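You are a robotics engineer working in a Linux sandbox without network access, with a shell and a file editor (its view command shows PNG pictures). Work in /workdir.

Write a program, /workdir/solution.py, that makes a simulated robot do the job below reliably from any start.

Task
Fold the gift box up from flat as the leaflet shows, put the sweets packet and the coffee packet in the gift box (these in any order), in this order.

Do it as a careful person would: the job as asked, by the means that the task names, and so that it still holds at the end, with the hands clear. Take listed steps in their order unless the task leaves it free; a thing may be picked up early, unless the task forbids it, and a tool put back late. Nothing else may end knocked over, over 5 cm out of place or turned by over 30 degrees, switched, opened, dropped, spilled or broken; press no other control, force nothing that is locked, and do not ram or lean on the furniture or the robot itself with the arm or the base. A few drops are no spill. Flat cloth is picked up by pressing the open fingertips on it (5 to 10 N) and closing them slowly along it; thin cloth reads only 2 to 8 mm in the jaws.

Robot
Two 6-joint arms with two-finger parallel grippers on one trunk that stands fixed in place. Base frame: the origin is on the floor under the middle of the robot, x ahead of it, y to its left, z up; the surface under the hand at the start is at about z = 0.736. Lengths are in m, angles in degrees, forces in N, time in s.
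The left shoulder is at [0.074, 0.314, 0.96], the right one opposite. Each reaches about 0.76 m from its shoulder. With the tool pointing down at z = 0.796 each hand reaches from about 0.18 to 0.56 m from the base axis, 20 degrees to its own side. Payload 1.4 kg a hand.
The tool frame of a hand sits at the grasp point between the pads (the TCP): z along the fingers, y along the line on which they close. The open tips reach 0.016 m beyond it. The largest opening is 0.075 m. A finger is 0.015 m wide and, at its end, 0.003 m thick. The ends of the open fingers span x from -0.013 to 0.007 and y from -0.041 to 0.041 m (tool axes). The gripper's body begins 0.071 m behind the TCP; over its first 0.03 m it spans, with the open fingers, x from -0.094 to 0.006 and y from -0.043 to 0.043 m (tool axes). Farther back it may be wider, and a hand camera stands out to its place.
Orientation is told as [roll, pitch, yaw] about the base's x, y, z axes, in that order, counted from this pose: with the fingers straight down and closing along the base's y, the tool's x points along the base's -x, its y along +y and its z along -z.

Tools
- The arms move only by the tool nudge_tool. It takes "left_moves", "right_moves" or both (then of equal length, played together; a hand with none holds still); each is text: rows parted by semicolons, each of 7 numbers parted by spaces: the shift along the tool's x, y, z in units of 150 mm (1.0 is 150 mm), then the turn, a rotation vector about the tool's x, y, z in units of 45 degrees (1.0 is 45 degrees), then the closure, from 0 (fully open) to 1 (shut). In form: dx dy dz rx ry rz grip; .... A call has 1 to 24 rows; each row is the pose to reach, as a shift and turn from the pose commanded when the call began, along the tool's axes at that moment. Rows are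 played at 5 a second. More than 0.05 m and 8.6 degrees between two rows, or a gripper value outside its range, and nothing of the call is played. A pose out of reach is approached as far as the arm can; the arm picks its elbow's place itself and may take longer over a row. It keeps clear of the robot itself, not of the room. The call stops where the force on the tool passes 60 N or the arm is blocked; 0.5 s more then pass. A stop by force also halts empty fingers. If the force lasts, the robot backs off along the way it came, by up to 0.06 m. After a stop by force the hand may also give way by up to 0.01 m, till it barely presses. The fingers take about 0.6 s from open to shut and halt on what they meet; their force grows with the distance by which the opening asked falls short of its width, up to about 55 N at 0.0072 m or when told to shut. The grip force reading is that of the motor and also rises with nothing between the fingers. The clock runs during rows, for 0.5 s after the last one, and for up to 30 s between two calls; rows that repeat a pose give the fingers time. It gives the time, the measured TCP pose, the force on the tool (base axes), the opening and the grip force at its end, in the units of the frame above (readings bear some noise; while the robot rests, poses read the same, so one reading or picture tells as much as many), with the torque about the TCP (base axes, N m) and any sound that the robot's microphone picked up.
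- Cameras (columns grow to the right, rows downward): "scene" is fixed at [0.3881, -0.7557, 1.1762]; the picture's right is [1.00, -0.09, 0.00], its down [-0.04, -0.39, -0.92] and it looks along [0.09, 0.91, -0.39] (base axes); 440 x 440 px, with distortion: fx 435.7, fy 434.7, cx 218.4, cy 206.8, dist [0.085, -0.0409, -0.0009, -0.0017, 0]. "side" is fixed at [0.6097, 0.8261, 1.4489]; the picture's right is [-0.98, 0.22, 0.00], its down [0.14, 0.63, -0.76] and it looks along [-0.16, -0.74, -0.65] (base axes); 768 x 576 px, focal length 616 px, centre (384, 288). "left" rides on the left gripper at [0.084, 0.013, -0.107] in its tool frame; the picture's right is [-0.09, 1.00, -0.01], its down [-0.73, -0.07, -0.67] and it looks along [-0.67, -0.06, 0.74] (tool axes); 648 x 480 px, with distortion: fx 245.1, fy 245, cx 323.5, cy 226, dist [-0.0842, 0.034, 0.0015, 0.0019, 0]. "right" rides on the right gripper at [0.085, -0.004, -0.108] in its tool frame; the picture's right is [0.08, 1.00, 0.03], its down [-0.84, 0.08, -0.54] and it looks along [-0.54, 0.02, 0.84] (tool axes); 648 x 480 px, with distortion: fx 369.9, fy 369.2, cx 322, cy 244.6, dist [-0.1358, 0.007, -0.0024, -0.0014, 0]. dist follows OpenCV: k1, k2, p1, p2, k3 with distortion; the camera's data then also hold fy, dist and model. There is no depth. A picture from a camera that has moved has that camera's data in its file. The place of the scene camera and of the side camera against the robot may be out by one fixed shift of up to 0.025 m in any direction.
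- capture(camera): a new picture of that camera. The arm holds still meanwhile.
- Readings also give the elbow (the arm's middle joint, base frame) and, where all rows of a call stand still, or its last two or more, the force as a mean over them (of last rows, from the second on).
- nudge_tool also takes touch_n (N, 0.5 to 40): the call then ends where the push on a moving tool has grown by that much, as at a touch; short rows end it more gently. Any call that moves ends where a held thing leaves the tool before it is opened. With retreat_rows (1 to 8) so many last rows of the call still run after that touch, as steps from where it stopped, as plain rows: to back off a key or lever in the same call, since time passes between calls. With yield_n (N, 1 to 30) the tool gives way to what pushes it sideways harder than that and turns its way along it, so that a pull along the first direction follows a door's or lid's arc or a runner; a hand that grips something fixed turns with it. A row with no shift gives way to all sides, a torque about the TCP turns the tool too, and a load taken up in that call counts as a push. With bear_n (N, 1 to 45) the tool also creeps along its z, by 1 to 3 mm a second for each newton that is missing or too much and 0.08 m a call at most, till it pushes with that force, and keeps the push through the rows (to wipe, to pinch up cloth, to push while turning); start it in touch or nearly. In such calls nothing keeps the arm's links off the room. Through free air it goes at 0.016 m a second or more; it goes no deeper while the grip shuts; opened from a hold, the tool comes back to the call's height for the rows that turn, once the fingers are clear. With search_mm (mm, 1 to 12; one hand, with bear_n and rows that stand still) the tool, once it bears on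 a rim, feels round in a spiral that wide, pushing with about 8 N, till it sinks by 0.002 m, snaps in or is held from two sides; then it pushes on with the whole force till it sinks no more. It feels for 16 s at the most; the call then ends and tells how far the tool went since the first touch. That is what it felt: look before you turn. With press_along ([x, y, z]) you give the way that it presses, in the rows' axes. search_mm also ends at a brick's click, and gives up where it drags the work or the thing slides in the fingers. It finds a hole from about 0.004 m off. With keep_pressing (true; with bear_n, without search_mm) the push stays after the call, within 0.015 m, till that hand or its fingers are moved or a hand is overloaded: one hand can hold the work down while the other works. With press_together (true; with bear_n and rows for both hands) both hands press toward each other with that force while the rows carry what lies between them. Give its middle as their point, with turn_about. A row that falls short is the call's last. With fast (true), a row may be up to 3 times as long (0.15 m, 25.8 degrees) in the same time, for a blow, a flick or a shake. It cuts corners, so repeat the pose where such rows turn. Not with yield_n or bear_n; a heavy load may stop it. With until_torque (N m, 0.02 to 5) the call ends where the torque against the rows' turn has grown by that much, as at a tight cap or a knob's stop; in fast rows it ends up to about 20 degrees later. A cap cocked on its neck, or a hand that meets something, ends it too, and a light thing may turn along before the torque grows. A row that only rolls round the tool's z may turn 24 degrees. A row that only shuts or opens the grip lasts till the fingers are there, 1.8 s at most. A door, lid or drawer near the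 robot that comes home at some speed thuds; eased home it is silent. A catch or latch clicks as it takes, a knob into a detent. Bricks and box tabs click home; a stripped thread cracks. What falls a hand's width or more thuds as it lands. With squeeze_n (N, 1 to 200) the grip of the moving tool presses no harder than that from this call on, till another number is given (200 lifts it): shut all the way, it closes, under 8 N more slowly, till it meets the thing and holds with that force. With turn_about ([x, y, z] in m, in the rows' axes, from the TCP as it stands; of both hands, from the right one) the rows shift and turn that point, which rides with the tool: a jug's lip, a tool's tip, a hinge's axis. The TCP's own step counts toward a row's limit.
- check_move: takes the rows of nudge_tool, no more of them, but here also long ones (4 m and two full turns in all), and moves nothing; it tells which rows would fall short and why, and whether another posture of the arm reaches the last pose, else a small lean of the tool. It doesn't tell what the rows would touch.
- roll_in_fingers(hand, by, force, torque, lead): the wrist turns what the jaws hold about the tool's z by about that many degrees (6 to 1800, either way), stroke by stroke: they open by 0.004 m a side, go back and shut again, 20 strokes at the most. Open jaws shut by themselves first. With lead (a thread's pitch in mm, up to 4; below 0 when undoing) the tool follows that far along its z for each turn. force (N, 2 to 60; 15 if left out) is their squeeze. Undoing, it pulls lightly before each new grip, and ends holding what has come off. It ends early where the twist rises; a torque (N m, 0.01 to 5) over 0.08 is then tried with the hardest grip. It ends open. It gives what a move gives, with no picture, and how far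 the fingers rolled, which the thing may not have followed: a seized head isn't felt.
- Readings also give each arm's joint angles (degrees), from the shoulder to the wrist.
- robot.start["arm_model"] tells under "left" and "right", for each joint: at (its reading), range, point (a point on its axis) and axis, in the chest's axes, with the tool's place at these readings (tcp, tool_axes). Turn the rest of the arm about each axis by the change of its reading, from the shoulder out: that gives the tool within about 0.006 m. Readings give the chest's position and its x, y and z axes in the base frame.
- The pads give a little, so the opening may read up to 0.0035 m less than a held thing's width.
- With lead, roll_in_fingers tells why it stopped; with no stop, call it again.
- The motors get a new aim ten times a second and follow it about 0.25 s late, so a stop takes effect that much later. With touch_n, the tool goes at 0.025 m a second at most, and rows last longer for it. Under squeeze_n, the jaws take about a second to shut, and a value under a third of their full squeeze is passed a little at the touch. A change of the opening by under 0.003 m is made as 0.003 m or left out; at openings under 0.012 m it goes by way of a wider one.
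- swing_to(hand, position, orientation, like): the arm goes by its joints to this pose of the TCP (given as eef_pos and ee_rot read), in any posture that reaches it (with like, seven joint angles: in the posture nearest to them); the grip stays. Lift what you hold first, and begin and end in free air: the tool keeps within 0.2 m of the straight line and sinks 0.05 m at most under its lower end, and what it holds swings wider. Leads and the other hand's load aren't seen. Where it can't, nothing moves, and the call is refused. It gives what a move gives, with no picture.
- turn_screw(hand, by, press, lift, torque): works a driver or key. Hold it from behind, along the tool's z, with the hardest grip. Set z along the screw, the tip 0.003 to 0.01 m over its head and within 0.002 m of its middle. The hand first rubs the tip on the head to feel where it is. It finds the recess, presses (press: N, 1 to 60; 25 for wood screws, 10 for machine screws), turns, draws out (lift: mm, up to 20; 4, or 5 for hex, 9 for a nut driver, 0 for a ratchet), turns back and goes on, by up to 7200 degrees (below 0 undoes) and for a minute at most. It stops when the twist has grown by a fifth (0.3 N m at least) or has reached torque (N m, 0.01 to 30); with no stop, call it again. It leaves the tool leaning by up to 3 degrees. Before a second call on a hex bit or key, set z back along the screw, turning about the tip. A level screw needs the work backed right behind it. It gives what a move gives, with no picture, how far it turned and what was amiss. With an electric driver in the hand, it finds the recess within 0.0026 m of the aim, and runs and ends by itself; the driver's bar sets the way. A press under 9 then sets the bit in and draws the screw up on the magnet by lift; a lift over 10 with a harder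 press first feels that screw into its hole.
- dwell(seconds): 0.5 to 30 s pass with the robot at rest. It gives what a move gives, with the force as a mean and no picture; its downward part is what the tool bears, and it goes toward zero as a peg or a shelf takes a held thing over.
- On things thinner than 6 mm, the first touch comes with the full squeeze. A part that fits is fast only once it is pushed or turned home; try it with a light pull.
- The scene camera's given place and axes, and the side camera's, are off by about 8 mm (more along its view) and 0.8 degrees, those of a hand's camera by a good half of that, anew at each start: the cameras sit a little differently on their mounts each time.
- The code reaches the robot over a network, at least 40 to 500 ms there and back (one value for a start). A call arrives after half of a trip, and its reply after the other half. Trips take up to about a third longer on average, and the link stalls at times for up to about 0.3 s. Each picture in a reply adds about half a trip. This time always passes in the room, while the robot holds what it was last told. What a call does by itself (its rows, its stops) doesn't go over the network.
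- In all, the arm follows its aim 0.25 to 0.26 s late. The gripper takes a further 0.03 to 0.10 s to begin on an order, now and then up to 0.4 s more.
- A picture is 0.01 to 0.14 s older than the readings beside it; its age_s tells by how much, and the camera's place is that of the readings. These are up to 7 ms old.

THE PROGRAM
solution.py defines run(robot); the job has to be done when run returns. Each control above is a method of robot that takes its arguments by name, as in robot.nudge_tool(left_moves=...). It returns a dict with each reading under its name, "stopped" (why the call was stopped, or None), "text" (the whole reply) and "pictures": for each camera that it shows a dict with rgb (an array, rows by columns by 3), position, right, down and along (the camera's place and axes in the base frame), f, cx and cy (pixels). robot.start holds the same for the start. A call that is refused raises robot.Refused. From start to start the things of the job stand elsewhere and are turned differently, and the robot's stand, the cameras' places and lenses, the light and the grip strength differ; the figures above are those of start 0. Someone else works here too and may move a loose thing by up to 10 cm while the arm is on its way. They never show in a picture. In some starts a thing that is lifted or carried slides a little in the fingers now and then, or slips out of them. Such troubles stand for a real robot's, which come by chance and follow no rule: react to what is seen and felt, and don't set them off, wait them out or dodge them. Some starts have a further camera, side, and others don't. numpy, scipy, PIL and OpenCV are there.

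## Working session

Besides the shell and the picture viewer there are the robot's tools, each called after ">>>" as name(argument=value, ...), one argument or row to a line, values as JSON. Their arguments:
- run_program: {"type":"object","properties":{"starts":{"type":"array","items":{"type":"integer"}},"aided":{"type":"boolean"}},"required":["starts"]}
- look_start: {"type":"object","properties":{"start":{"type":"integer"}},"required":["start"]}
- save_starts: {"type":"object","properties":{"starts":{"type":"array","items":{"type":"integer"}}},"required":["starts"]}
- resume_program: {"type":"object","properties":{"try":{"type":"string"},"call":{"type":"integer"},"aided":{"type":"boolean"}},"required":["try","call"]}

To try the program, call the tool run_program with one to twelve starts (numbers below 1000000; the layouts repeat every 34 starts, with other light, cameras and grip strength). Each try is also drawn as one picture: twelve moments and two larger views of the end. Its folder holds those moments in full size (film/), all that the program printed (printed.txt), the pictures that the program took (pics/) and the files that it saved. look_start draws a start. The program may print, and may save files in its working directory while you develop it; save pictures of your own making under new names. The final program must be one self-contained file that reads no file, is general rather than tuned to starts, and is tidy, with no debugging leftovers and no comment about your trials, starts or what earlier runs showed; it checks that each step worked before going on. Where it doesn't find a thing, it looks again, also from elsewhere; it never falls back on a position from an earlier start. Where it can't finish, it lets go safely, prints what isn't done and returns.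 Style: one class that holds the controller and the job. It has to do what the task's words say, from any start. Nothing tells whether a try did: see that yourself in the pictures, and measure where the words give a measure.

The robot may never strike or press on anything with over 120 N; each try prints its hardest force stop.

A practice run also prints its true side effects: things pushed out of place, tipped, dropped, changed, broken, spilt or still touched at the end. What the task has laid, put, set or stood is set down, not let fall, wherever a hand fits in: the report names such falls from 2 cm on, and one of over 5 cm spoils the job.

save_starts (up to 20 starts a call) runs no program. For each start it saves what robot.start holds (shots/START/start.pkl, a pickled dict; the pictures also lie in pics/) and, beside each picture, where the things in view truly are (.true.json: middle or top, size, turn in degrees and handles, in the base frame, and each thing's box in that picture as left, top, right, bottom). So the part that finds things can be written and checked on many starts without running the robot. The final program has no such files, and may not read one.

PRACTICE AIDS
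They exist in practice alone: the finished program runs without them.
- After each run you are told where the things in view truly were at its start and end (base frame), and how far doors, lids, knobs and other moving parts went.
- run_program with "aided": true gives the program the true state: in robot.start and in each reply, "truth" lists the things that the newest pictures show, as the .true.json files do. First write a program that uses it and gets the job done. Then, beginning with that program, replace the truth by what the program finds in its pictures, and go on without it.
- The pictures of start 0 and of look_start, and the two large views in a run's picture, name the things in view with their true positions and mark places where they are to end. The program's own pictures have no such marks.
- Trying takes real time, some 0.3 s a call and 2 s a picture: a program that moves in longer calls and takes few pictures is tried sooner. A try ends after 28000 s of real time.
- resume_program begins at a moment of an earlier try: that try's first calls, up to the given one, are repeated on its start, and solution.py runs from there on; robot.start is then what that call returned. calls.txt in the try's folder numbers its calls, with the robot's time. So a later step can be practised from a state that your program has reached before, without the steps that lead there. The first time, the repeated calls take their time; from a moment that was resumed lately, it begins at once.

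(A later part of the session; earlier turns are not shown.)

```bash
cd /workdir; ls; cat dev/steps.py
```

```text
dev
pics
runs
shots
solution.py
start0
tmp
from lab import *
def cal(b):
    b.swing('right',PARK['right']); b.calib('left'); b.swing('left',T([0.3,0.38,0.9],ori(0))); b.calib('right'); b.snap('',['scene']); b.rec.pop()
def drag(b):
    R=ori(0)
    b.mv(right=b.K((0,0,15),R),learn=True); b.mv(right=b.K((0,0,3),R,F=(0,0,-8)),step=0.006)
    b.B[:2,3]=0.39,0; b.mv(right=b.K((0,0,3),R,F=(0,3,-8)),step=0.01); b.mv(right=[b.K((0,0,3),R),b.K((0,0,60),R)]); b.st('dragged')
def SR(b,sx,top,y=-20,h='right',N=12,hold=15,log=False):
    b.look(); R=ori(90); f=pad(-sx); R1=Ry(sx*2.5)@R; m=lambda k,**kw:b.mv(**{h:k},**kw); e=66.5+58.5*np.cos(np.radians(b.ang()['NF'[sx>0]]))
    b.to(**{h:b.K((sx*(e+6),y,55),R1,0,at=f)}); m(b.K((sx*(e+5),y,10),R1,at=f),step=0.01,learn=True)
    m(b.K((sx*(e-32.5),y,1.5),R1,F=(0,0,-28)),step=0.006,fstep=6); b.st('down',h)
    m(b.same(h,g=0.4),hold=5,squeeze_n=N); w=b.r[h+'_width']; b.st('sq',h)
    key=lambda a:b.K((sx*(e+1-w*1e3),y,3),Ry(-sx*a)@R,F=(0,0,-22),at=pad(sx,w))
    if log:
        for a in range(0,top+1,8): m(key(a),dstep=2); b.st(f'roll{a}',h)
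        m(b.same(h),hold=hold)
    else: m([key(a) for a in np.linspace(0,top,top//3+1)],hold=hold)
    b.st('roll',h)
    m(key(top*0.3),dstep=5); m(b.same(h,g=0),hold=2); m(b.rise(h,0.05)); b.st('rel')
def cracks(b):
    SR(b,-1,28); SR(b,1,28)
def aside(b,name='sweets packet',h='left',to=(0.33,0.43)):
    t=b.th[name]; y=(t['yaw']+SG[h]*40+90)%180-90-SG[h]*40; c=A(t['centre']); R=ori(y); k=Key(tool(c+[0,0,-0.003],R),0)
    b.mv(**{h:[up(k,70),k]},step=0.02); b.mv(**{h:up(k,0,g=1)},hold=5,squeeze_n=12); k2=Key(tool([*to,c[2]],R),1); b.mv(**{h:k2}); b.mv(**{h:up(k2,0,g=0)},hold=3); b.mv(**{h:up(k2,90,g=0)})
def wallkey(b,h,sx,y,th,D,beta,g=None,w=None,F=None,out=0,z=None,pitch=20):
    sy=SG[h]; Rw=lambda t:Ry(sx*(90-t)); m=max(0,90-beta-th); R=Rw(th+m)@ori(-sy*90,pitch)
    if w is None: w=3/cos(m)+D*tan(m)
    p=A([sx*66.5,y,1.5])+Rw(th)@A([sx*1.5,0,58.5])+Rw(th+m)@A([-sx*(w/2-out),0,-D])
    if z is not None: d=Rw(th+m)[:,2]; p=p+d*(z-p[2]-low(R,w))/d[2]
    return b.K(p,R,g,F)
def wedge(b,h,sx,beta=8):
    b.look(); a=b.ang()['NF'[sx>0]]; D=min(30,(58.5*sin(a)-2)/cos(beta)); m=lambda k,**kw:b.mv(**{h:k},**kw); y=SG[h]*75
    W=lambda t:D*tan(90-beta-t)+3/cos(90-beta-t); wo=min(75,W(a)+24); k=lambda th,**kw:wallkey(b,h,sx,y,th,D,beta,**kw); o=lambda z,out=7,**kw:k(a,w=wo,out=out,z=z,**kw)
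    b.to(**{h:up(o(0),70,g=1-wo/75)}); m(o(10),step=0.012,learn=True); m([o(1),o(1,-4)],step=0.005,hold=2); b.st('down',h); b.look()
    m(k(a,g=1,z=1),hold=4,squeeze_n=30); b.st('sq',h)
    t=np.arange(a,90-beta,0.25); u=np.cumsum(np.maximum(-np.gradient(W(t))/2,0.25/4)); ts=np.interp(np.arange(1,u[-1]+1),u,t)
    for c in np.array_split(ts,3): m([k(t) for t in c]); b.st(f'{c[-1]:.0f}',h)
    if b.r[h+'_width']<0.001: m(b.rise(h,0.03,g=0)); return False
    m([k(t,F=(0,0,-5)) for t in np.linspace(90-beta,100,4)],hold=3,squeeze_n=60); b.st('100',h); b.look()
    over(b,h,sx,y,D,152); return True
def over(b,h,sx,y,D,top):
    m=lambda k,**kw:b.mv(**{h:k},**kw); sy=SG[h]; Rw=lambda t:Ry(sx*(90-t)); r=58.5-D
    m(wallkey(b,h,sx,y,124,D,40,F=(0,0,-8)),dstep=5); b.st('124',h)
    def k(th,tt,w,f=6): return b.K(A([sx*66.5,y,1.5])+Rw(th)@A([sx*1.5,0,r]),Rw(tt)@ori(-sy*90,20),1-w/75,(-sx*0.3*f,0,-f),at=pad(sx*sy,w))
    m([k(124+14*t,124-20*t,3+42*t) for t in np.linspace(0.1,1,10)]); b.st('open',h)
    m([k(138+(top-138)*t,104-9*t,45) for t in np.linspace(0.25,1,4)],hold=22); b.st('top',h); b.snap('top',['scene'])
    m([k(t,92,45,f) for t,f in ((140,4),(125,3),(110,1),(95,0),(75,0))]); m(b.rise(h,0.05)); b.st('rel')
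def ear(b,h,sx):
    b.look(); sy=SG[h]; th=max(75,b.ang()['NF'[sx>0]]); Rw=Ry(sx*(90-th)); R=ori(-sy*90,22)
    k=lambda te,F=None:b.K(A([sx*66.5,sy*104.8,1.5])+Rw@Rz(sy*sx*te)@A([sx*(5+8*abs(sin(te))),sy*40,38]),R,1,F)
    b.to(**{h:up(k(-25),50)}); b.mv(**{h:k(-25)},learn=True); b.mv(**{h:[k(t) for t in range(-15,156,10)]},hold=18); b.st('ear',*HANDS); b.snap('ear',['scene'])
    b.mv(**{h:[k(t) for t in range(145,55,-15)]+[up(k(60),60)]}); b.st('rel')
def wall(b,sx):
    if not wedge(b,'right',sx):
        SR(b,sx,28,y=-60); assert wedge(b,'right',sx)
def hold(b,h,sx,y=75,t=84):
    b.look(); th=max(70,b.ang()['NF'[sx>0]]); k=lambda t=th,**kw:wallkey(b,h,sx,SG[h]*y,t,24,10,w=3,**kw)
    b.to(**{h:up(k(),50,g=0.45)}); b.mv(**{h:k()},learn=True); b.mv(**{h:k(t,g=1,F=(0,0,-4))},hold=4,squeeze_n=40); b.st('hold',h)
def free(b,h):
    b.mv(**{h:b.same(h,g=0.5,F=Z3)},hold=2); b.mv(**{h:b.rise(h,0.06)})
def ears(b,sx):
    for h,o in(HANDS,HANDS[::-1]):
        b.to(**{h:b.K((0,SG[h]*150,110),ori(-SG[h]*90,22))}); hold(b,o,sx); ear(b,h,sx); free(b,o)
    b.st('done'); b.snap('rel',['scene'])
def near(b): wall(b,-1)
def far(b): wall(b,1)
def ears1(b): ears(b,-1)
def ears2(b): ears(b,1)
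STEPS=[cal,drag,cracks,aside,near,far,ears1,ears2]
```

```bash
cd /workdir; cat dev/lab.py; cat dev/lib.py; cat dev/sol_steps.py; cat dev/res.py; cat dev/dry.py; cat dev/l.sh
```

```text
from ctl import *
import copy
from coll import gap
from scipy.optimize import least_squares
Ry=lambda a:rot([0,1,0],a); Rx=lambda a:rot([1,0,0],a); Rz=lambda a:rot([0,0,1],a)
SG={'left':1,'right':-1}
KJ=A([80,80,80,20,10,10.])
Z3=np.zeros(3)
def pad(sg,w=0.075): return A([0,sg*w/2,0.016])
class Key:
    def __init__(s,M,g=None,F=None,at=None): s.M=M; s.g=g; s.F=Z3 if F is None else A(F,float); s.at=TIP if at is None else at
class Lab(Ctl):
    KEEP=('cmd','grip','dq','X','bias','qc','qt','th','key','qf','names','step','z0','B')
    def __init__(s,robot):
        s.key={}; s.qf={h:np.zeros(6) for h in HANDS}; s.names={}; s.step=0; s.fresh=set(); s.z0=None
        super().__init__(robot)
        if robot.start['time']>0.05:
            s.states=[e for e in pickle.load(open('/workdir/tmp/state.pkl','rb')) if e['time']<=s.r['time']+0.05]
        if s.z0 is None: s.z0=Ctl.box(s)[2,3]
        s.look()
    def keep(s,mark=None):
        s.states.append(dict(time=s.r['time'],mark=mark,d=copy.deepcopy({k:getattr(s,k,None) for k in s.KEEP}))); pickle.dump(s.states,open('state.pkl','wb'))
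    def upd(s,r):
        super().upd(r)
        if 'truth' in r: s.fresh={t['name'].replace('gift box ','') for t in r['truth']}
    def box(s):
        t=s.th['gift box']; y=t['yaw']%180
        for a,c in(('left outer wall','right outer wall'),):
            if a in s.fresh and c in s.fresh:
                d=A(s.th[a]['pivot'])-s.th[c]['pivot']; y2=np.degrees(np.arctan2(d[1],d[0]))%180
                if abs(y2-y)<0.8: y=y2
        return T([t['centre'][0],t['centre'][1],s.z0],rot([0,0,1],y-90))
    def look(s): s.B=s.box()
    def code(s,n):
        if n not in s.names:
            p=tf(inv(s.box()),A(s.th[n]['pivot'])); x='NF'[int(p[0]>0)]; y='RL'[int(p[1]>0)]
            s.names[n]=y+x.lower() if 'ear' in n else y+'o' if 'outer' in n else y+'t' if 'top' in n else y+'i' if 'inner' in n else x
        return s.names[n]
    def ang(s): return {s.code(n):t['now'] for n,t in s.th.items() if 'now' in t}
    def angles(s):
        a={s.code(n):f"{t['now']:.0f}"+('' if n in s.fresh else '?') for n,t in s.th.items() if 'now' in t}; g=lambda *k:','.join(a.get(i,'-') for i in k)
        return f"W[{g('N','F')}] L[{g('Ln','Lf')}|{g('Lo','Lt','Li')}] R[{g('Rn','Rf')}|{g('Ro','Rt','Ri')}]"
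    def K(s,p,R,g=None,F=None,at=TIP):
        """tip point `at` to p (mm, box frame), R and force F in the box frame"""
        RB=s.B[:3,:3]; return Key(tool(tf(s.B,A(p,float)/1e3),RB@R,at),g,None if F is None else RB@A(F,float),at)
    def mv(s,left=None,right=None,step=0.025,dstep=6,fstep=4,hold=0,learn=False,**kw):
        K={h:(k if isinstance(k,list) else [k]) for h,k in zip(HANDS,(left,right)) if k is not None}
        n=max(len(k) for k in K.values()); rows={h:[] for h in K}
        cur={h:Key(s.goal(h),s.grip[h],*((s.key[h].F,s.key[h].at) if h in s.key else ())) for h in K}
        worst=(0.002,); q0={h:s.qm(h) for h in K}; ref={h:q0[h]+s.qf[h] for h in K}; off={h:np.clip(s.qc[h]-ref[h]-s.bias[h],OM,OP) for h in K}; q={h:s.qt[h] for h in K}
        for i in range(n):
            nx={h:copy.copy(k[min(i,len(k)-1)]) for h,k in K.items()}
            for h in K:
                if nx[h].g is None: nx[h].g=cur[h].g
            m=max(max(np.linalg.norm((nx[h].M-cur[h].M)[:3,3])/step,np.degrees(np.linalg.norm(rv(cur[h].M[:3,:3].T@nx[h].M[:3,:3])))/dstep,np.linalg.norm(nx[h].F-cur[h].F)/fstep) for h in K)
            m=max(1,int(np.ceil(m-1e-6)))
            for j in range(1,m+1):
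                for h in K:
                    t=j/m; kin=s.kin[h]; qq,e=kin.ik(lerp(cur[h].M,nx[h].M,t),q[h]+s.dq[h],margin=0.05); q[h]=qq-s.dq[h]
                    if e>worst[0]: worst=(round(e,4),h,np.degrees(qq).round(0))
                    if e>0.02: raise RuntimeError(f'unreachable {h} {np.degrees(qq).round()}')
                    M,J,_=kin.fk(q[h],True); W=lambda k:np.r_[k.F,np.cross(M[:3,:3]@k.at,k.F)]
                    s.qf[h]=J.T@(W(cur[h])*(1-t)+W(nx[h])*t)/KJ; a=q[h]+s.qf[h]
                    d=a-ref[h]; mv=np.abs(d)>np.radians(0.08); off[h]=np.where(mv,np.where(d>0,OP,OM),off[h]); ref[h]=np.where(mv,a,ref[h])
                    qc=np.clip(a+off[h]+s.bias[h],kin.rng[:,0]+0.01,kin.rng[:,1]-0.01)
                    rows[h].append((kin.fk(qc),cur[h].g+(nx[h].g-cur[h].g)*t))
            cur=nx
        if len(worst)>1: s.log('   ik short',*worst)
        G=[gap({h:((rows[h][i][0],rows[h][i][1],q[h]) if h in K else (s.cmd[h],s.grip[h],s.qc[h])) for h in HANDS},full=True) for i in (-1,)]
        if G[0][0]<0.015: s.log('   gap',round(G[0][0]*1e3),[int(i) for i in G[0][1]])
        r=s.path(**rows,step=0.048,dstep=8.3,hold=hold,**kw)
        for h in K:
            qm=s.qm(h); s.key[h]=cur[h]
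            if r['stopped'] or s.short:
                s.qt[h]=qm; s.qc[h]=qm+s.bias[h]+off[h]*0.7; s.cmd[h]=s.kin[h].fk(s.qc[h]); s.key.pop(h); s.qf[h]*=0
            else:
                s.qt[h]=q[h]; s.qc[h]=s.kin[h].ik(s.cmd[h],q[h])[0]
                if learn: s.bias[h]+=np.where(np.abs(qm-q0[h])>np.radians(0.3),0.7*np.clip(q[h]-qm,-0.03,0.03),0)
        s.keep()
        if s.short: raise RuntimeError('short')
        return r
    def solve(s,h,M):
        kin=s.kin[h]; o=None
        for q6 in (None,-1.5,0,1.5):
            q0=s.qt[h].copy() if q6 is None else np.r_[np.radians([-SG[h]*25,50,50,30,90]),q6]; q,e=kin.ik(M,q0,it=60,margin=0.05)
            if o is None or e<o[1]-2e-4: o=(q,e)
            if e<2e-4: break
        return o
    def to(s,left=None,right=None,**kw):
        """transit: straight in position, by the joints in orientation"""
        K={h:k for h,k in zip(HANDS,(left,right)) if k is not None}; P={}; n=6
        for h,k in K.items():
            q1=s.solve(h,k.M)[0]; q0=s.qt[h]+s.dq[h]; p0=tf(s.goal(h),TIP); p1=tf(k.M,TIP)
            P[h]=[Key(tool(p0+(p1-p0)*t,s.kin[h].fk(q0+(q1-q0)*t)[:3,:3]),k.g) for t in np.arange(1,n)/n]+[k]
        return s.mv(**P,step=0.04,dstep=8,**kw)
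    def same(s,h,**k):
        o=copy.copy(s.key[h]); o.__dict__.update(k); return o
    def rise(s,h,dz=0.06,g=None): return Key(T([0,0,dz],np.eye(3))@s.goal(h),g)
    def st(s,tag,*hs):
        b=s.th['gift box']; B=s.box(); o=f"[{tag}] {s.r['time']:.0f}s ({b['centre'][0]},{b['centre'][1]},{b['yaw']%180:.0f}"+(f" tilt{b['tilt']}" if b['tilt'] else '')+f") {s.angles()}"
        I=lambda v:np.round(v).astype(int).tolist()
        for h in hs:
            M=s.true(h); at=s.key[h].at if h in s.key else TIP; f=lambda M:tf(inv(B),tf(M,at))*1e3
            o+=f" |{h[0]} {I(f(M))} lag{I(f(s.goal(h))-f(M))} F{I(s.r[h+'_force'])} w{s.r[h+'_width']*1e3:.0f}".replace(', ',',')
        s.log(o)
    def dq_log(s,h): s.log('   dq',np.degrees(s.qm(h)-s.qt[h]).round(1),'qf',np.degrees(s.qf[h]).round(1))
    def calib(s,h):
        sg=SG[h]; S0=s.robot.start; X0=inv(T(S0[h+'_eef_pos'],rpy2R(S0[h+'_ee_rot'])))@camT(S0['pictures'][h]); V=[]; kin=s.kin[h]; se=lambda x:T(x[:3],expm(x[3:]))
        for p,R in(((-20,sg*30,120),ori(0)),((-60,sg*20,70),ori(-sg*90,20)),((40,sg*70,100),ori(-sg*80,5)),((-40,sg*130,60),Rx(-sg*30)@ori(0)),((-30,sg*60,90),ori(sg*30,5))):
            s.mv(**{h:s.K(p,R)},step=0.04,dstep=8,hold=3); p=s.snap('v',[h]); s.rec.pop(); o=fit_flat(p,inv(camT(p))@s.B)
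            if o is not None: V.append((kin.ik(camT(p)@inv(X0),s.q(h))[0],o[0],find_tips(p,inv(X0)),p))
        def err(x,v): Mt=s.B@inv(v[1])@inv(X0@se(x[6:])); Mm=kin.fk(v[0]+x[:6]); return np.r_[tf(Mt,TIP)-tf(Mm,TIP),rv(Mt[:3,:3]@Mm[:3,:3].T)]
        def res(x):
            o=[x/([.035]*6+[.004]*3+[.008]*3)]
            for v in V:
                o.append(err(x,v)/([.0015]*3+[.007]*3))
                if v[2] is not None: o.append((proj(v[3],tf(inv(X0@se(x[6:])),A([APEX*[1,-1,1],APEX])))[0]-v[2]).ravel()/3)
            return np.concatenate(o)
        x=least_squares(res,np.zeros(12),loss='soft_l1').x; s.dq[h]=x[:6]; s.X[h]=X0@se(x[6:])
        s.log('cal',h,np.degrees(x[:6]).round(1),(x[6:9]*1e3).round(1),'res',[round(np.linalg.norm(err(x,v)[:3])*1e3,1) for v in V]); s.keep()
    def run(s,steps,last=None):
        while s.step<len(steps):
            f=steps[s.step]; s.log('==',s.step,f.__name__); s.look(); f(s); s.step+=1; s.keep(s.step)
            if last is not None and s.step>last: break
sin=lambda a:np.sin(np.radians(a)); cos=lambda a:np.cos(np.radians(a)); tan=lambda a:np.tan(np.radians(a))
FV=A([(6,0,16),(-6,0,16),(6,3.3,16),(-6,3.3,16),(6,0,-24),(6,9,-24),(-45,0,-24),(-45,10,-24),(-94,2,-48),(-94,20,-48),(6,0,-60),(6,14,-60),(-94,20,-70)])
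def hull(w): return np.vstack([(FV+[0,w/2,0])*[1,s,1] for s in(-1,1)])
def low(R,w): return ((hull(w)-[0,0,16])@R.T)[:,2].min()
def up(k,dz,**kw):
    o=copy.copy(k); o.M=T([0,0,dz/1e3],np.eye(3))@k.M; o.__dict__.update(kw); return o
import numpy as np, cv2, json, pickle, os
from scipy.spatial.transform import Rotation as Rot
R0=np.diag([-1.,1,-1])
A=np.array
def rpy2R(r): return Rot.from_euler('xyz',r,degrees=True).as_matrix()@R0
def R2rpy(R): return Rot.from_matrix(R@R0).as_euler('xyz',degrees=True)
def rot(ax,deg):
    ax=A(ax,float); return Rot.from_rotvec(ax/np.linalg.norm(ax)*np.radians(deg)).as_matrix()
def T(p,R):
    M=np.eye(4); M[:3,:3]=R; M[:3,3]=p; return M
def inv(M): return T(-M[:3,:3].T@M[:3,3],M[:3,:3].T)
def rv(R): return Rot.from_matrix(R).as_rotvec()
def lerp(a,b,t): return T(a[:3,3]+(b[:3,3]-a[:3,3])*t, a[:3,:3]@Rot.from_rotvec(rv(a[:3,:3].T@b[:3,:3])*t).as_matrix())
def expm(w):
    return cv2.Rodrigues(A(w,float))[0]
class Kin:
    def __init__(s,m,chest=(0,0,0.96)):
        k=[0,1,3,4,5,6]
        s.at=np.radians(A(m['at'])[k]); s.rng=np.radians(A(m['range'])[k]); s.pt=A(m['point'])[k]+A(chest); s.ax=A(m['axis'])[k]
        s.ax/=np.linalg.norm(s.ax,axis=1)[:,None]
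        u,_,vt=np.linalg.svd(A(m['tool_axes']).T); s.T0=T(A(m['tcp'])+A(chest),u@vt)
    def fk(s,q,full=False):
        M=np.eye(4); P=[];X=[]
        for i in range(6):
            P.append(M[:3,:3]@s.pt[i]+M[:3,3]); X.append(M[:3,:3]@s.ax[i])
            R=expm(s.ax[i]*(q[i]-s.at[i])); M=M@T(s.pt[i]-R@s.pt[i],R)
        M=M@s.T0
        if not full: return M
        P=A(P);X=A(X)
        return M,np.vstack([np.cross(X,M[:3,3]-P).T,X.T]),P
    def ik(s,M,q=None,it=30,margin=0.0):
        lo,hi=s.rng[:,0]+margin,s.rng[:,1]-margin; lo=lo.copy(); lo[2]=max(lo[2],0.25*(margin>0))
        q=np.clip(s.at if q is None else q,lo,hi); W=A([1,1,1,.05,.05,.05])
        for _ in range(it):
            C,J,_=s.fk(q,True)
            e=np.r_[M[:3,3]-C[:3,3],rv(M[:3,:3]@C[:3,:3].T)]*W; J=J*W[:,None]
            if np.linalg.norm(e)<1e-5: break
            free=np.ones(6,bool)
            for _ in range(3):
                Jf=J*free; d=np.linalg.solve(Jf.T@Jf+(2e-6+0.05*np.linalg.norm(e)**1.5)*np.eye(6),Jf.T@e)
                bad=((q<=lo+1e-9)&(d<0))|((q>=hi-1e-9)&(d>0))
                if not (bad&free).any(): break
                free&=~bad
            if np.abs(d).max()<1e-5: break
            q=np.clip(q+d*min(1,0.4/np.abs(d).max()),lo,hi)
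        return q,np.linalg.norm(e)
HANDS=('left','right')
class Bot:
    def __init__(s,robot,state=None):
        s.robot=robot; s.r=robot.start; s.f=open('log.txt','a'); s.n=0; s.tiles=[]; s.rec=[]
        s.cmd={h:s.meas(h) for h in HANDS}; s.grip={h:(0. if s.r[h+'_width']>0.07 else 1.) for h in HANDS}
        if 'arm_model' in s.r: s.kin={h:Kin(s.r['arm_model'][h],s.r['chest position']) for h in HANDS}
        s.th={}; s.upd(s.r)
    def log(s,*a): print(*a,file=s.f); s.f.flush()
    def upd(s,r):
        if 'left_eef_pos' in r: s.r=r
        for t in r.get('truth',[]): s.th[t['name'].replace('gift box ','')]=t
        for l in r['text'].split('\n'):
            if not l.startswith(('left_','right_','chest','time','left joints','right joints','taken','stops so far')): s.log('   !!',l[:300])
    def meas(s,h): return T(s.r[h+'_eef_pos'],rpy2R(s.r[h+'_ee_rot']))
    def q(s,h): return np.radians(A(s.r[h+'_joint angles'])[[0,1,3,4,5,6]])
    def box(s):
        t=s.th['gift box']; y=t['yaw']
        y=(y+180)%180   # u to the left
        return T([t['centre'][0],t['centre'][1],t['foot_top_z'][0]],rot([0,0,1],y-90))
    def angles(s):
        ab=lambda n:''.join(w[0] for w in n.split()).upper()
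        return ' '.join(f"{ab(n)}={t['now']:.0f}" for n,t in sorted(s.th.items()) if 'now' in t and abs(t['now'])>=1)
    def status(s,tag,hs=HANDS):
        b=s.th.get('gift box',{})
        s.log(f"[{tag}] t={s.r['time']} box",b.get('centre'),b.get('yaw'),b.get('tilt'),s.angles())
        for h in hs:
            M=s.meas(h); s.log('    ',h[0],'p',np.round(M[:3,3],4),'cmd-meas mm',np.round((s.cmd[h]-M)[:3,3]*1e3,1),'deg',np.round(np.degrees(rv(s.cmd[h][:3,:3]@M[:3,:3].T)),1),'F',s.r[h+'_force'],'w',s.r[h+'_width'])
    def snap(s,tag,cams=('side',)):
        for c in cams:
            r=s.robot.capture(camera=c); s.upd(r); p=r['pictures'][c]
            s.rec.append(dict(tag=tag,cam=c,pic=p,r={k:v for k,v in s.r.items() if k not in('pictures','text')},cmd={h:s.cmd[h].copy() for h in HANDS},th=dict(s.th)))
        pickle.dump(s.rec,open('rec.pkl','wb'))
        return p
    def path(s,left=None,right=None,step=0.02,dstep=7,hold=0,**kw):
        """lists of (pose, grip) key frames, equal length"""
        K={h:k for h,k in zip(HANDS,(left,right)) if k is not None}
        n=max(len(k) for k in K.values()); rows={h:[] for h in K}; cur={h:(s.cmd[h],s.grip[h]) for h in K}
        for i in range(n):
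            nx={}
            for h,k in K.items():
                e=k[min(i,len(k)-1)]
                nx[h]=e if isinstance(e,tuple) else (e,cur[h][1])
            m=max(max(np.linalg.norm((nx[h][0]-cur[h][0])[:3,3])/step,np.degrees(np.linalg.norm(rv(cur[h][0][:3,:3].T@nx[h][0][:3,:3])))/dstep) for h in K)
            m=max(1,int(np.ceil(m-1e-6)))
            for j in range(1,m+1):
                for h in K: rows[h].append((lerp(cur[h][0],nx[h][0],j/m),cur[h][1]+(nx[h][1]-cur[h][1])*j/m))
            cur=nx
        for h in K: rows[h]+=[rows[h][-1]]*hold
        N=len(next(iter(rows.values())))
        for i in range(0,N,24):
            a={}
            for h in K:
                I=inv(s.cmd[h]); t=[]
                for M,g in rows[h][i:i+24]:
                    D=I@M; t.append(' '.join(f'{x:.5f}' for x in [*(D[:3,3]/0.15),*(np.degrees(rv(D[:3,:3]))/45),min(1,max(0,g))]))
                a[h+'_moves']='; '.join(t)
            r=s.robot.nudge_tool(**a,**kw); s.upd(r)
            for h in K: s.cmd[h],s.grip[h]=rows[h][i:i+24][-1]
            if r['stopped']:
                s.log('   STOP',r['stopped'])
                for h in K: s.cmd[h]=s.meas(h)
                return r
        return r
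    def swing(s,h,M):
        r=s.robot.swing_to(hand=h,position=[float(x) for x in M[:3,3]],orientation=[float(x) for x in R2rpy(M[:3,:3])]); s.upd(r); s.cmd[h]=M.copy()
TIP=A([0,0,0.016])
def tool(tip,R,off=TIP): return T(A(tip)-R@off,R)
def ori(yaw,pitch=0,roll=0):
    """yaw about vertical; pitch>0 points the fingers toward the body side (-x tool); roll about the tool's x"""
    return rot([0,0,1],yaw)@rot([0,1,0],-pitch)@rot([1,0,0],roll)@R0
import sys; sys.path.insert(0,'/workdir/dev')
from steps import *
def run(robot):
    Lab(robot).run(STEPS)
import sys,pickle,glob,shutil
sys.path.insert(0,'/workdir/dev'); import lab
run=sorted(glob.glob('/workdir/runs/*'))[-1] if sys.argv[1]=='-' else glob.glob(f'/workdir/runs/{sys.argv[1]}*')[0]
S=pickle.load(open(run+'/state.pkl','rb')); i=[k for k,e in enumerate(S) if e.get('mark')==int(sys.argv[2])][-1]
t=S[i]['time']; pickle.dump([e for e in S[:i] if e['time']<t-0.05]+[S[i]],open('/workdir/tmp/state.pkl','wb'))
c=[l.split() for l in open(run+'/calls.txt')]; c=[l for l in c if float(l[1])<=t+0.06 and l[3]!='capture'][-1]
print(run.replace('/workdir/',''),'call',c[0],c[1],t)
"""kinematic dry run of solution.py: dry.py START  or dry.py - (from tmp/state.pkl)"""
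import sys,runpy,os; sys.path.insert(0,'/workdir/dev')
from lab import *
import lab
class Mock:
    class Refused(Exception): pass
    def __init__(s,a):
        s.kin={h:Kin(AM[h]) for h in HANDS}; S=pickle.load(open(f'/workdir/shots/{4 if a=="-" else a}/start.pkl','rb')); s.pics=S['pictures']
        s.truth=json.load(open(f'/workdir/shots/{4 if a=="-" else a}/pics/000_side.true.json'))['things']
        s.M={h:T(S[h+'_eef_pos'],rpy2R(S[h+'_ee_rot'])) for h in HANDS}; s.q={h:np.radians(A(S[h+'_joint angles'])[[0,1,3,4,5,6]]) for h in HANDS}; s.g={h:0 for h in HANDS}; s.t=0.
        if a=='-':
            e=pickle.load(open('/workdir/tmp/state.pkl','rb'))[-1]; s.t=e['time']; d=e['d']; s.M=dict(d['cmd']); s.q=dict(d['qc']); s.g=dict(d['grip']); s.truth=list(d['th'].values())
        s.start=s.reply(); s.start['pictures']=s.pics; s.start['arm_model']=AM; s.n=0
    def reply(s):
        r=dict(time=round(s.t,1),text='time',stopped=None,truth=s.truth); r['chest position']=[0,0,0.96]
        for h in HANDS: r.update({h+'_eef_pos':s.M[h][:3,3].copy(),h+'_ee_rot':R2rpy(s.M[h][:3,:3]),h+'_force':[0,0,0],h+'_width':max(0.003,0.075*(1-s.g[h])),h+'_joint angles':np.degrees(np.insert(s.q[h],2,0))})
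        return r
    def capture(s,camera): return dict(text='time',pictures={camera:s.pics[camera]})
    def swing_to(s,hand,position,orientation,**k): s.M[hand]=T(position,rpy2R(orientation)); s.q[hand]=s.kin[hand].ik(s.M[hand],s.q[hand])[0]; s.t+=2; return s.reply()
    def nudge_tool(s,**k):
        R={h:[[float(x) for x in r.split()] for r in k[h+'_moves'].split(';')] for h in HANDS if h+'_moves' in k}; M0=dict(s.M); G=1; s.n+=1; W=1
        for i in range(len(next(iter(R.values())))):
            for h in R:
                r=A(R[h][i]); s.M[h]=M0[h]@T(r[:3]*0.15,expm(np.radians(r[3:6]*45))); s.g[h]=r[6]; s.q[h]=s.kin[h].ik(s.M[h],s.q[h])[0]; W=min(W,s.kin[h].fk(s.q[h],True)[2][4][0])
            G=min(G,gap({h:(s.M[h],s.g[h],s.q[h]) for h in HANDS})); s.t+=0.2
        if G<0.015 or W<0.16: open('log.txt','a').write(f'   DRY call {s.n} gap {G*1e3:.0f} wrist x {W:.3f}\n')
        s.t+=0.5; return s.reply()
os.makedirs('/workdir/tmp/dry',exist_ok=True); os.chdir('/workdir/tmp/dry'); open('log.txt','w')
try: runpy.run_path('/workdir/solution.py')['run'](Mock(sys.argv[1]))
except Exception:
    import traceback; print(''.join(traceback.format_exc().splitlines(True)[-9:])[:1500])
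print(''.join(l[:12]+'\n' if l.startswith('[') else l for l in open('log.txt') if not l.startswith('[') or 0))
#!/bin/bash
cd /workdir; d=$(ls -d runs/* | tail -1); cat $d/log.txt | sed 's/-0\([],|]\)/0\1/g; s/ L\[0,0|0,0,0\]//; s/ R\[0,0|0,0,0\]//' | cut -c1-240
[ -f $d/rec.pkl -a $# -gt 0 ] && python3 dev/show.py - "$@"; true
```

```bash
cd /workdir; sed -i 's|at=pad(sx\*sy,w))|at=pad(sx*sy,w/1e3))|' dev/steps.py; python3 dev/res.py 028 4; python3 dev/dry.py -; cat dev/ctl.py; cat dev/vis.py
```

```text
runs/028_start4 call 62 113.4 113.4
resumed 113.4 113.4
== 4 near
== 5 far
== 6 ears1
== 7 ears2

from vis import *
OP=np.radians([0.42,1.0,0.95,1.3,1.22,1.0]); OM=np.radians([-0.42,-1.65,-1.05,-1.5,-1.25,-1.1])
AM=pickle.load(open('/workdir/shots/0/start.pkl','rb'))['arm_model']
class Ctl(Bot):
    """targets are true poses; corr[h] (joint offsets) turns read joints into true ones"""
    def __init__(s,robot):
        super().__init__(robot)
        s.kin={h:Kin(AM[h]) for h in HANDS}; s.dq={h:np.zeros(6) for h in HANDS}; s.X={}; s.bias={h:np.zeros(6) for h in HANDS}
        s.qc={h:s.qm(h) for h in HANDS}; s.qt={h:s.qm(h) for h in HANDS}; s.calls=0
        if robot.start['time']>0.05 and os.path.exists('/workdir/tmp/state.pkl'):
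            S=pickle.load(open('/workdir/tmp/state.pkl','rb')); st=min(S,key=lambda e:abs(e['time']-s.r['time'])); s.log('resumed',st['time'],s.r['time']); s.__dict__.update(st['d'])
        s.states=[]
    def keep(s):
        import copy
        s.states.append(dict(time=s.r['time'],d=copy.deepcopy({k:getattr(s,k) for k in('cmd','grip','dq','X','bias','qc','qt','th')}))); pickle.dump(s.states,open('state.pkl','wb'))
    def qm(s,h): return s.kin[h].ik(s.meas(h),s.q(h))[0]
    def true(s,h): return s.kin[h].fk(s.qm(h)+s.dq[h])
    def goal(s,h): return s.kin[h].fk(s.qt[h]+s.dq[h])
    def go(s,left=None,right=None,step=0.025,dstep=6,hold=0,learn=False,**kw):
        K={h:(k if isinstance(k,list) else [k]) for h,k in zip(HANDS,(left,right)) if k is not None}
        n=max(len(k) for k in K.values()); rows={h:[] for h in K}; cur={h:(s.goal(h),s.grip[h]) for h in K}
        ref={h:s.qm(h) for h in K}; off={h:np.clip(s.qc[h]-ref[h]-s.bias[h],OM,OP) for h in K}; q={h:s.qt[h] for h in K}; q0=dict(ref)
        for i in range(n):
            nx={}
            for h,k in K.items():
                e=k[min(i,len(k)-1)]; nx[h]=e if isinstance(e,tuple) else (e,cur[h][1])
            m=max(max(np.linalg.norm((nx[h][0]-cur[h][0])[:3,3])/step,np.degrees(np.linalg.norm(rv(cur[h][0][:3,:3].T@nx[h][0][:3,:3])))/dstep) for h in K)
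            m=max(1,int(np.ceil(m-1e-6)))
            for j in range(1,m+1):
                for h in K:
                    kin=s.kin[h]; qq,e=kin.ik(lerp(cur[h][0],nx[h][0],j/m),q[h]+s.dq[h],margin=0.05); q[h]=qq-s.dq[h]
                    if e>0.002 and j==m: s.log('   ik short',h,round(e,4),np.degrees(qq).round(0))
                    if e>0.02: raise RuntimeError(f'unreachable {h} {np.degrees(qq).round()}')
                    d=q[h]-ref[h]; mv=np.abs(d)>np.radians(0.08); off[h]=np.where(mv,np.where(d>0,OP,OM),off[h]); ref[h]=np.where(mv,q[h],ref[h])
                    qc=np.clip(q[h]+off[h]+s.bias[h],kin.rng[:,0]+0.01,kin.rng[:,1]-0.01)
                    rows[h].append((kin.fk(qc),cur[h][1]+(nx[h][1]-cur[h][1])*j/m))
            cur=nx
        r=s.path(**rows,step=0.048,dstep=8.3,hold=hold,**kw)
        for h in K:
            qm=s.qm(h)
            if r['stopped'] or s.short:
                s.qt[h]=qm; s.qc[h]=qm+s.bias[h]+off[h]*0.7; s.cmd[h]=s.kin[h].fk(s.qc[h])
            else:
                s.qt[h]=q[h]; s.qc[h]=s.kin[h].ik(s.cmd[h],q[h])[0]
                if learn: s.bias[h]+=np.where(np.abs(qm-q0[h])>np.radians(0.3),0.7*np.clip(q[h]-qm,-0.03,0.03),0)
        s.keep()
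        return r
    def path(s,*a,**k):
        s.short=False; return super().path(*a,**k)
    def upd(s,r):
        if 'out of reach' in r['text']: s.short=True
        super().upd(r)
    def swing(s,h,M):
        q,e=s.kin[h].ik(M,s.q(h)); q=q-s.dq[h]; super().swing(h,s.kin[h].fk(q)); s.qt[h]=q; s.qc[h]=q.copy(); s.bias[h]*=0; s.keep()
    def calib(s,h,B=None,tips=False):
        """joint offsets from one picture of the flat blank at true pose B"""
        p=s.snap('cal',[h]); s.rec.pop(); B=s.box() if B is None else B
        if h not in s.X or tips:
            X=inv(s.meas(h))@camT(p); u=find_tips(p,inv(X))
            if u is not None: d=tips3d(p,inv(X),u).mean(0)-APEX*[1,0,1]; X[:3,3]-=d; s.log('tips',h,(d*1e3).round(1))
            else: s.log('no tips',h)
            s.X[h]=X
        o=fit_flat(p,inv(s.true(h)@s.X[h])@B)
        if o is None: s.log('nofit'); return
        Mt=B@inv(o[0])@inv(s.X[h]); qm=s.qm(h); old=s.true(h); s.dq[h]=s.kin[h].ik(Mt,qm)[0]-qm
        s.log('cal',h,f'res {o[1]:.2f} n {o[2]}','dq',np.degrees(s.dq[h]).round(1),'chg',((Mt-old)[:3,3]*1e3).round(1)); s.keep()
    def box(s):
        th=s.th; t=th['gift box']; y=t['yaw']%180
        for a,c in(('left inner wall','right inner wall'),('left outer wall','right outer wall')):
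            if a in th and c in th and t['tilt']==0:
                d=A(th[a]['pivot'])-th[c]['pivot']; y2=np.degrees(np.arctan2(d[1],d[0]))%180
                if abs(y2-y)<0.8: y=y2; break
        return T([t['centre'][0],t['centre'][1],(t['foot_top_z'][0]+t['centre'][2]-0.0015)/2],rot([0,0,1],y-90))
    def st(s,tag,hs=(),off=TIP):
        b=s.th['gift box']; B=s.box(); o=f"[{tag}] t={s.r['time']} {b['centre']} {b['yaw']:.0f} tilt{b['tilt']} {s.angles()}"
        for h in hs:
            M=s.true(h); f=lambda M:(tf(inv(B),tf(M,off))*1e3).round(1)
            o+=f" |{h[0]} tip{f(M)} lag{(f(s.goal(h))-f(M)).round(0)} F{np.round(s.r[h+'_force']).astype(int)} w{s.r[h+'_width']*1e3:.0f}"
        s.log(o)
PARK={'left':T([0.22,0.42,0.95],ori(0)),'right':T([0.22,-0.42,0.95],ori(0))}
from lib import *
from scipy.ndimage import map_coordinates
Q=A([(125,0),(125,105.5),(123,106),(120.5,144),(107,168),(73,168),(64,168),(61.5,230.5),(0,230.5)])/1e3  # (x across, y along)
OUT=np.vstack([Q[1:-1],(Q*[-1,1])[::-1][1:-1],(Q*[-1,-1])[1:-1],(Q*[1,-1])[::-1][1:-1]])
def samples(poly,ds=0.004):
    P=[];N=[]
    for a,b in zip(poly,np.roll(poly,-1,0)):
        L=np.linalg.norm(b-a); n=int(L/ds)
        for i in range(n):
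            p=a+(b-a)*(i+.5)/n
            if abs(p[1])>0.23 and 0.021<abs(p[0])<0.05: continue
            P.append(p); N.append([(b-a)[1]/L,-(b-a)[0]/L])
    return A(P),A(N)
SP,SN=samples(OUT)
def camT(p): 
    u,_,vt=np.linalg.svd(A([p['right'],p['down'],p['along']]).T); return T(p['position'],u@vt)
def proj(p,X):
    """X in camera axes"""
    z=np.maximum(X[...,2],1e-4); x=X[...,0]/z; y=X[...,1]/z; k=p.get('dist',np.zeros(5)); r2=x*x+y*y
    ok=(X[...,2]>0.01)&(1+3*k[0]*r2+5*k[1]*r2**2>0.15)&(r2<3.5)
    g=1+k[0]*r2+k[1]*r2**2+k[4]*r2**3
    xd=x*g+2*k[2]*x*y+k[3]*(r2+2*x*x); yd=y*g+k[2]*(r2+2*y*y)+2*k[3]*x*y
    return np.stack([p['cx']+p['f']*xd,p['cy']+p.get('fy',p['f'])*yd],-1),ok
def tf(M,X): return X@M[:3,:3].T+M[:3,3]
def redness(p):
    im=cv2.GaussianBlur(p['rgb'].astype('f4'),(0,0),0.7)
    return (im[...,0]-im[...,1])/(im[...,0]+im[...,1]+20), im.max(2)
def fit_flat(p,C,verbose=False):
    """C: camera<-box"""
    red,val=redness(p); H,W=red.shape; im=p['rgb'].astype('f4'); 
    for rng in (45,30,20,12,8,5,4,4):
        eye=inv(C)[:3,3]; front=((eye[:2]-SP)*SN).sum(1)>0
        X=np.c_[SP,np.where(front,0,0.003)]; u,ok=proj(p,tf(C,X)); 
        t,_=proj(p,tf(C,X+1e-3*np.c_[-SN[:,1],SN[:,0],0*SN[:,0]])); o,_=proj(p,tf(C,X+1e-3*np.c_[SN,0*SN[:,0]]))
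        t=t-u; n=np.c_[t[:,1],-t[:,0]]; n/=np.linalg.norm(n,axis=1)[:,None]+1e-9; n*=np.sign(((o-u)*n).sum(1))[:,None]
        ok&=(u[:,0]>4)&(u[:,0]<W-5)&(u[:,1]>4)&(u[:,1]<H-5)
        s=np.arange(-rng-4,rng+4.01,0.5); G=u[:,None]+s[None,:,None]*n[:,None]
        r=map_coordinates(red,[G[...,1],G[...,0]],order=1,cval=np.nan); v=map_coordinates(val,[G[...,1],G[...,0]],order=1)
        g=map_coordinates(im[...,1],[G[...,1],G[...,0]],order=1)
        sc=np.where((r[:,:-16]>0.3)&(r[:,16:]<0.2)&(g[:,16:]>g[:,:-16]+15),(r[:,6:-10]-r[:,10:-6])*(1-0.3*np.abs(s[8:-8])/rng),0); sc=np.nan_to_num(sc)
        j=sc.argmax(1); i=np.arange(len(j)); ok&=sc[i,j]>0.04
        w=j[:,None]+np.arange(17); gg=g[i[:,None],w]; fr=(gg[:,-1:]-gg)/(gg[:,-1:]-gg[:,:1]+1e-6)
        d=s[j]+0.5*(np.clip(fr,0,1).sum(1)-0.5)
        if ok.sum()<15: return None
        X=X[ok];n=n[ok];tg=u[ok]+d[ok,None]*n
        for it in range(3):
            f=lambda x:((proj(p,tf(C@T(x[:3],expm(x[3:])),X))[0]-tg)*n).sum(1)
            e=f(np.zeros(6)); J=A([(f(np.eye(6)[k]*1e-5)-e)/1e-5 for k in range(6)]).T
            w=1/(1+(e/(rng/6))**2); Hs=J.T@(J*w[:,None]); x=-np.linalg.solve(Hs+np.diag([1/.02**2]*3+[1/.05**2]*3)*rng/6,J.T@(w*e)); C=C@T(x[:3],expm(x[3:]))
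    return C,np.median(np.abs(e)),int((np.abs(e)<1.5).sum()),Hs,tg
APEX=A([0.0055,0.0395,0.0145])
def find_tips(p,C,width=0.075):
    """C: camera<-tool. pixel apexes of both fingers"""
    out=[]; val=cv2.GaussianBlur(p['rgb'].astype('f4'),(0,0),0.6).max(2)
    for sg in(-1,1):
        a=A([APEX[0],sg*(APEX[1]-0.0375+width/2),APEX[2]])
        (u,b),_=proj(p,tf(C,A([a,a+[-0.008,sg*0.003,-0.03]])))
        n=int(p['f']*0.14); x0,y0=int(u[0]-n),int(u[1]-n); 
        if x0<0 or y0<0: return None
        w=val[y0:y0+3*n,x0:x0+2*n]
        dark=np.percentile(w[2*n:],15); bright=np.percentile(w[:n//2],30)
        if bright<dark+35: return None
        m=(w<(dark+bright)/2).astype('u1'); m=cv2.morphologyEx(m,cv2.MORPH_OPEN,np.ones((3,3)))
        k,lab,st,_=cv2.connectedComponentsWithStats(m); 
        if k<2: return None
        j=1+st[1:,4].argmax(); ys,xs=np.nonzero(lab==j); t=ys.min()
        if t<3: return None
        s=ys<=t+2; out.append([x0+xs[s].mean(),y0+t-0.5])
    return A(out)
def rays(p,u):
    Kc=A([[p['f'],0,p['cx']],[0,p.get('fy',p['f']),p['cy']],[0,0,1]])
    x=cv2.undistortPointsIter(A(u,float).reshape(-1,1,2),Kc,A(p.get('dist',np.zeros(5)),float),None,None,(3,30,1e-8))[:,0]
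    return np.c_[x,np.ones(len(x))]
def tips3d(p,C,u,sep=0.079):
    d=rays(p,u); y=C[:3,1]; l=np.linalg.lstsq(np.c_[-d[0],d[1]],y*sep,rcond=None)[0]
    return tf(inv(C),d*l[:,None])
```

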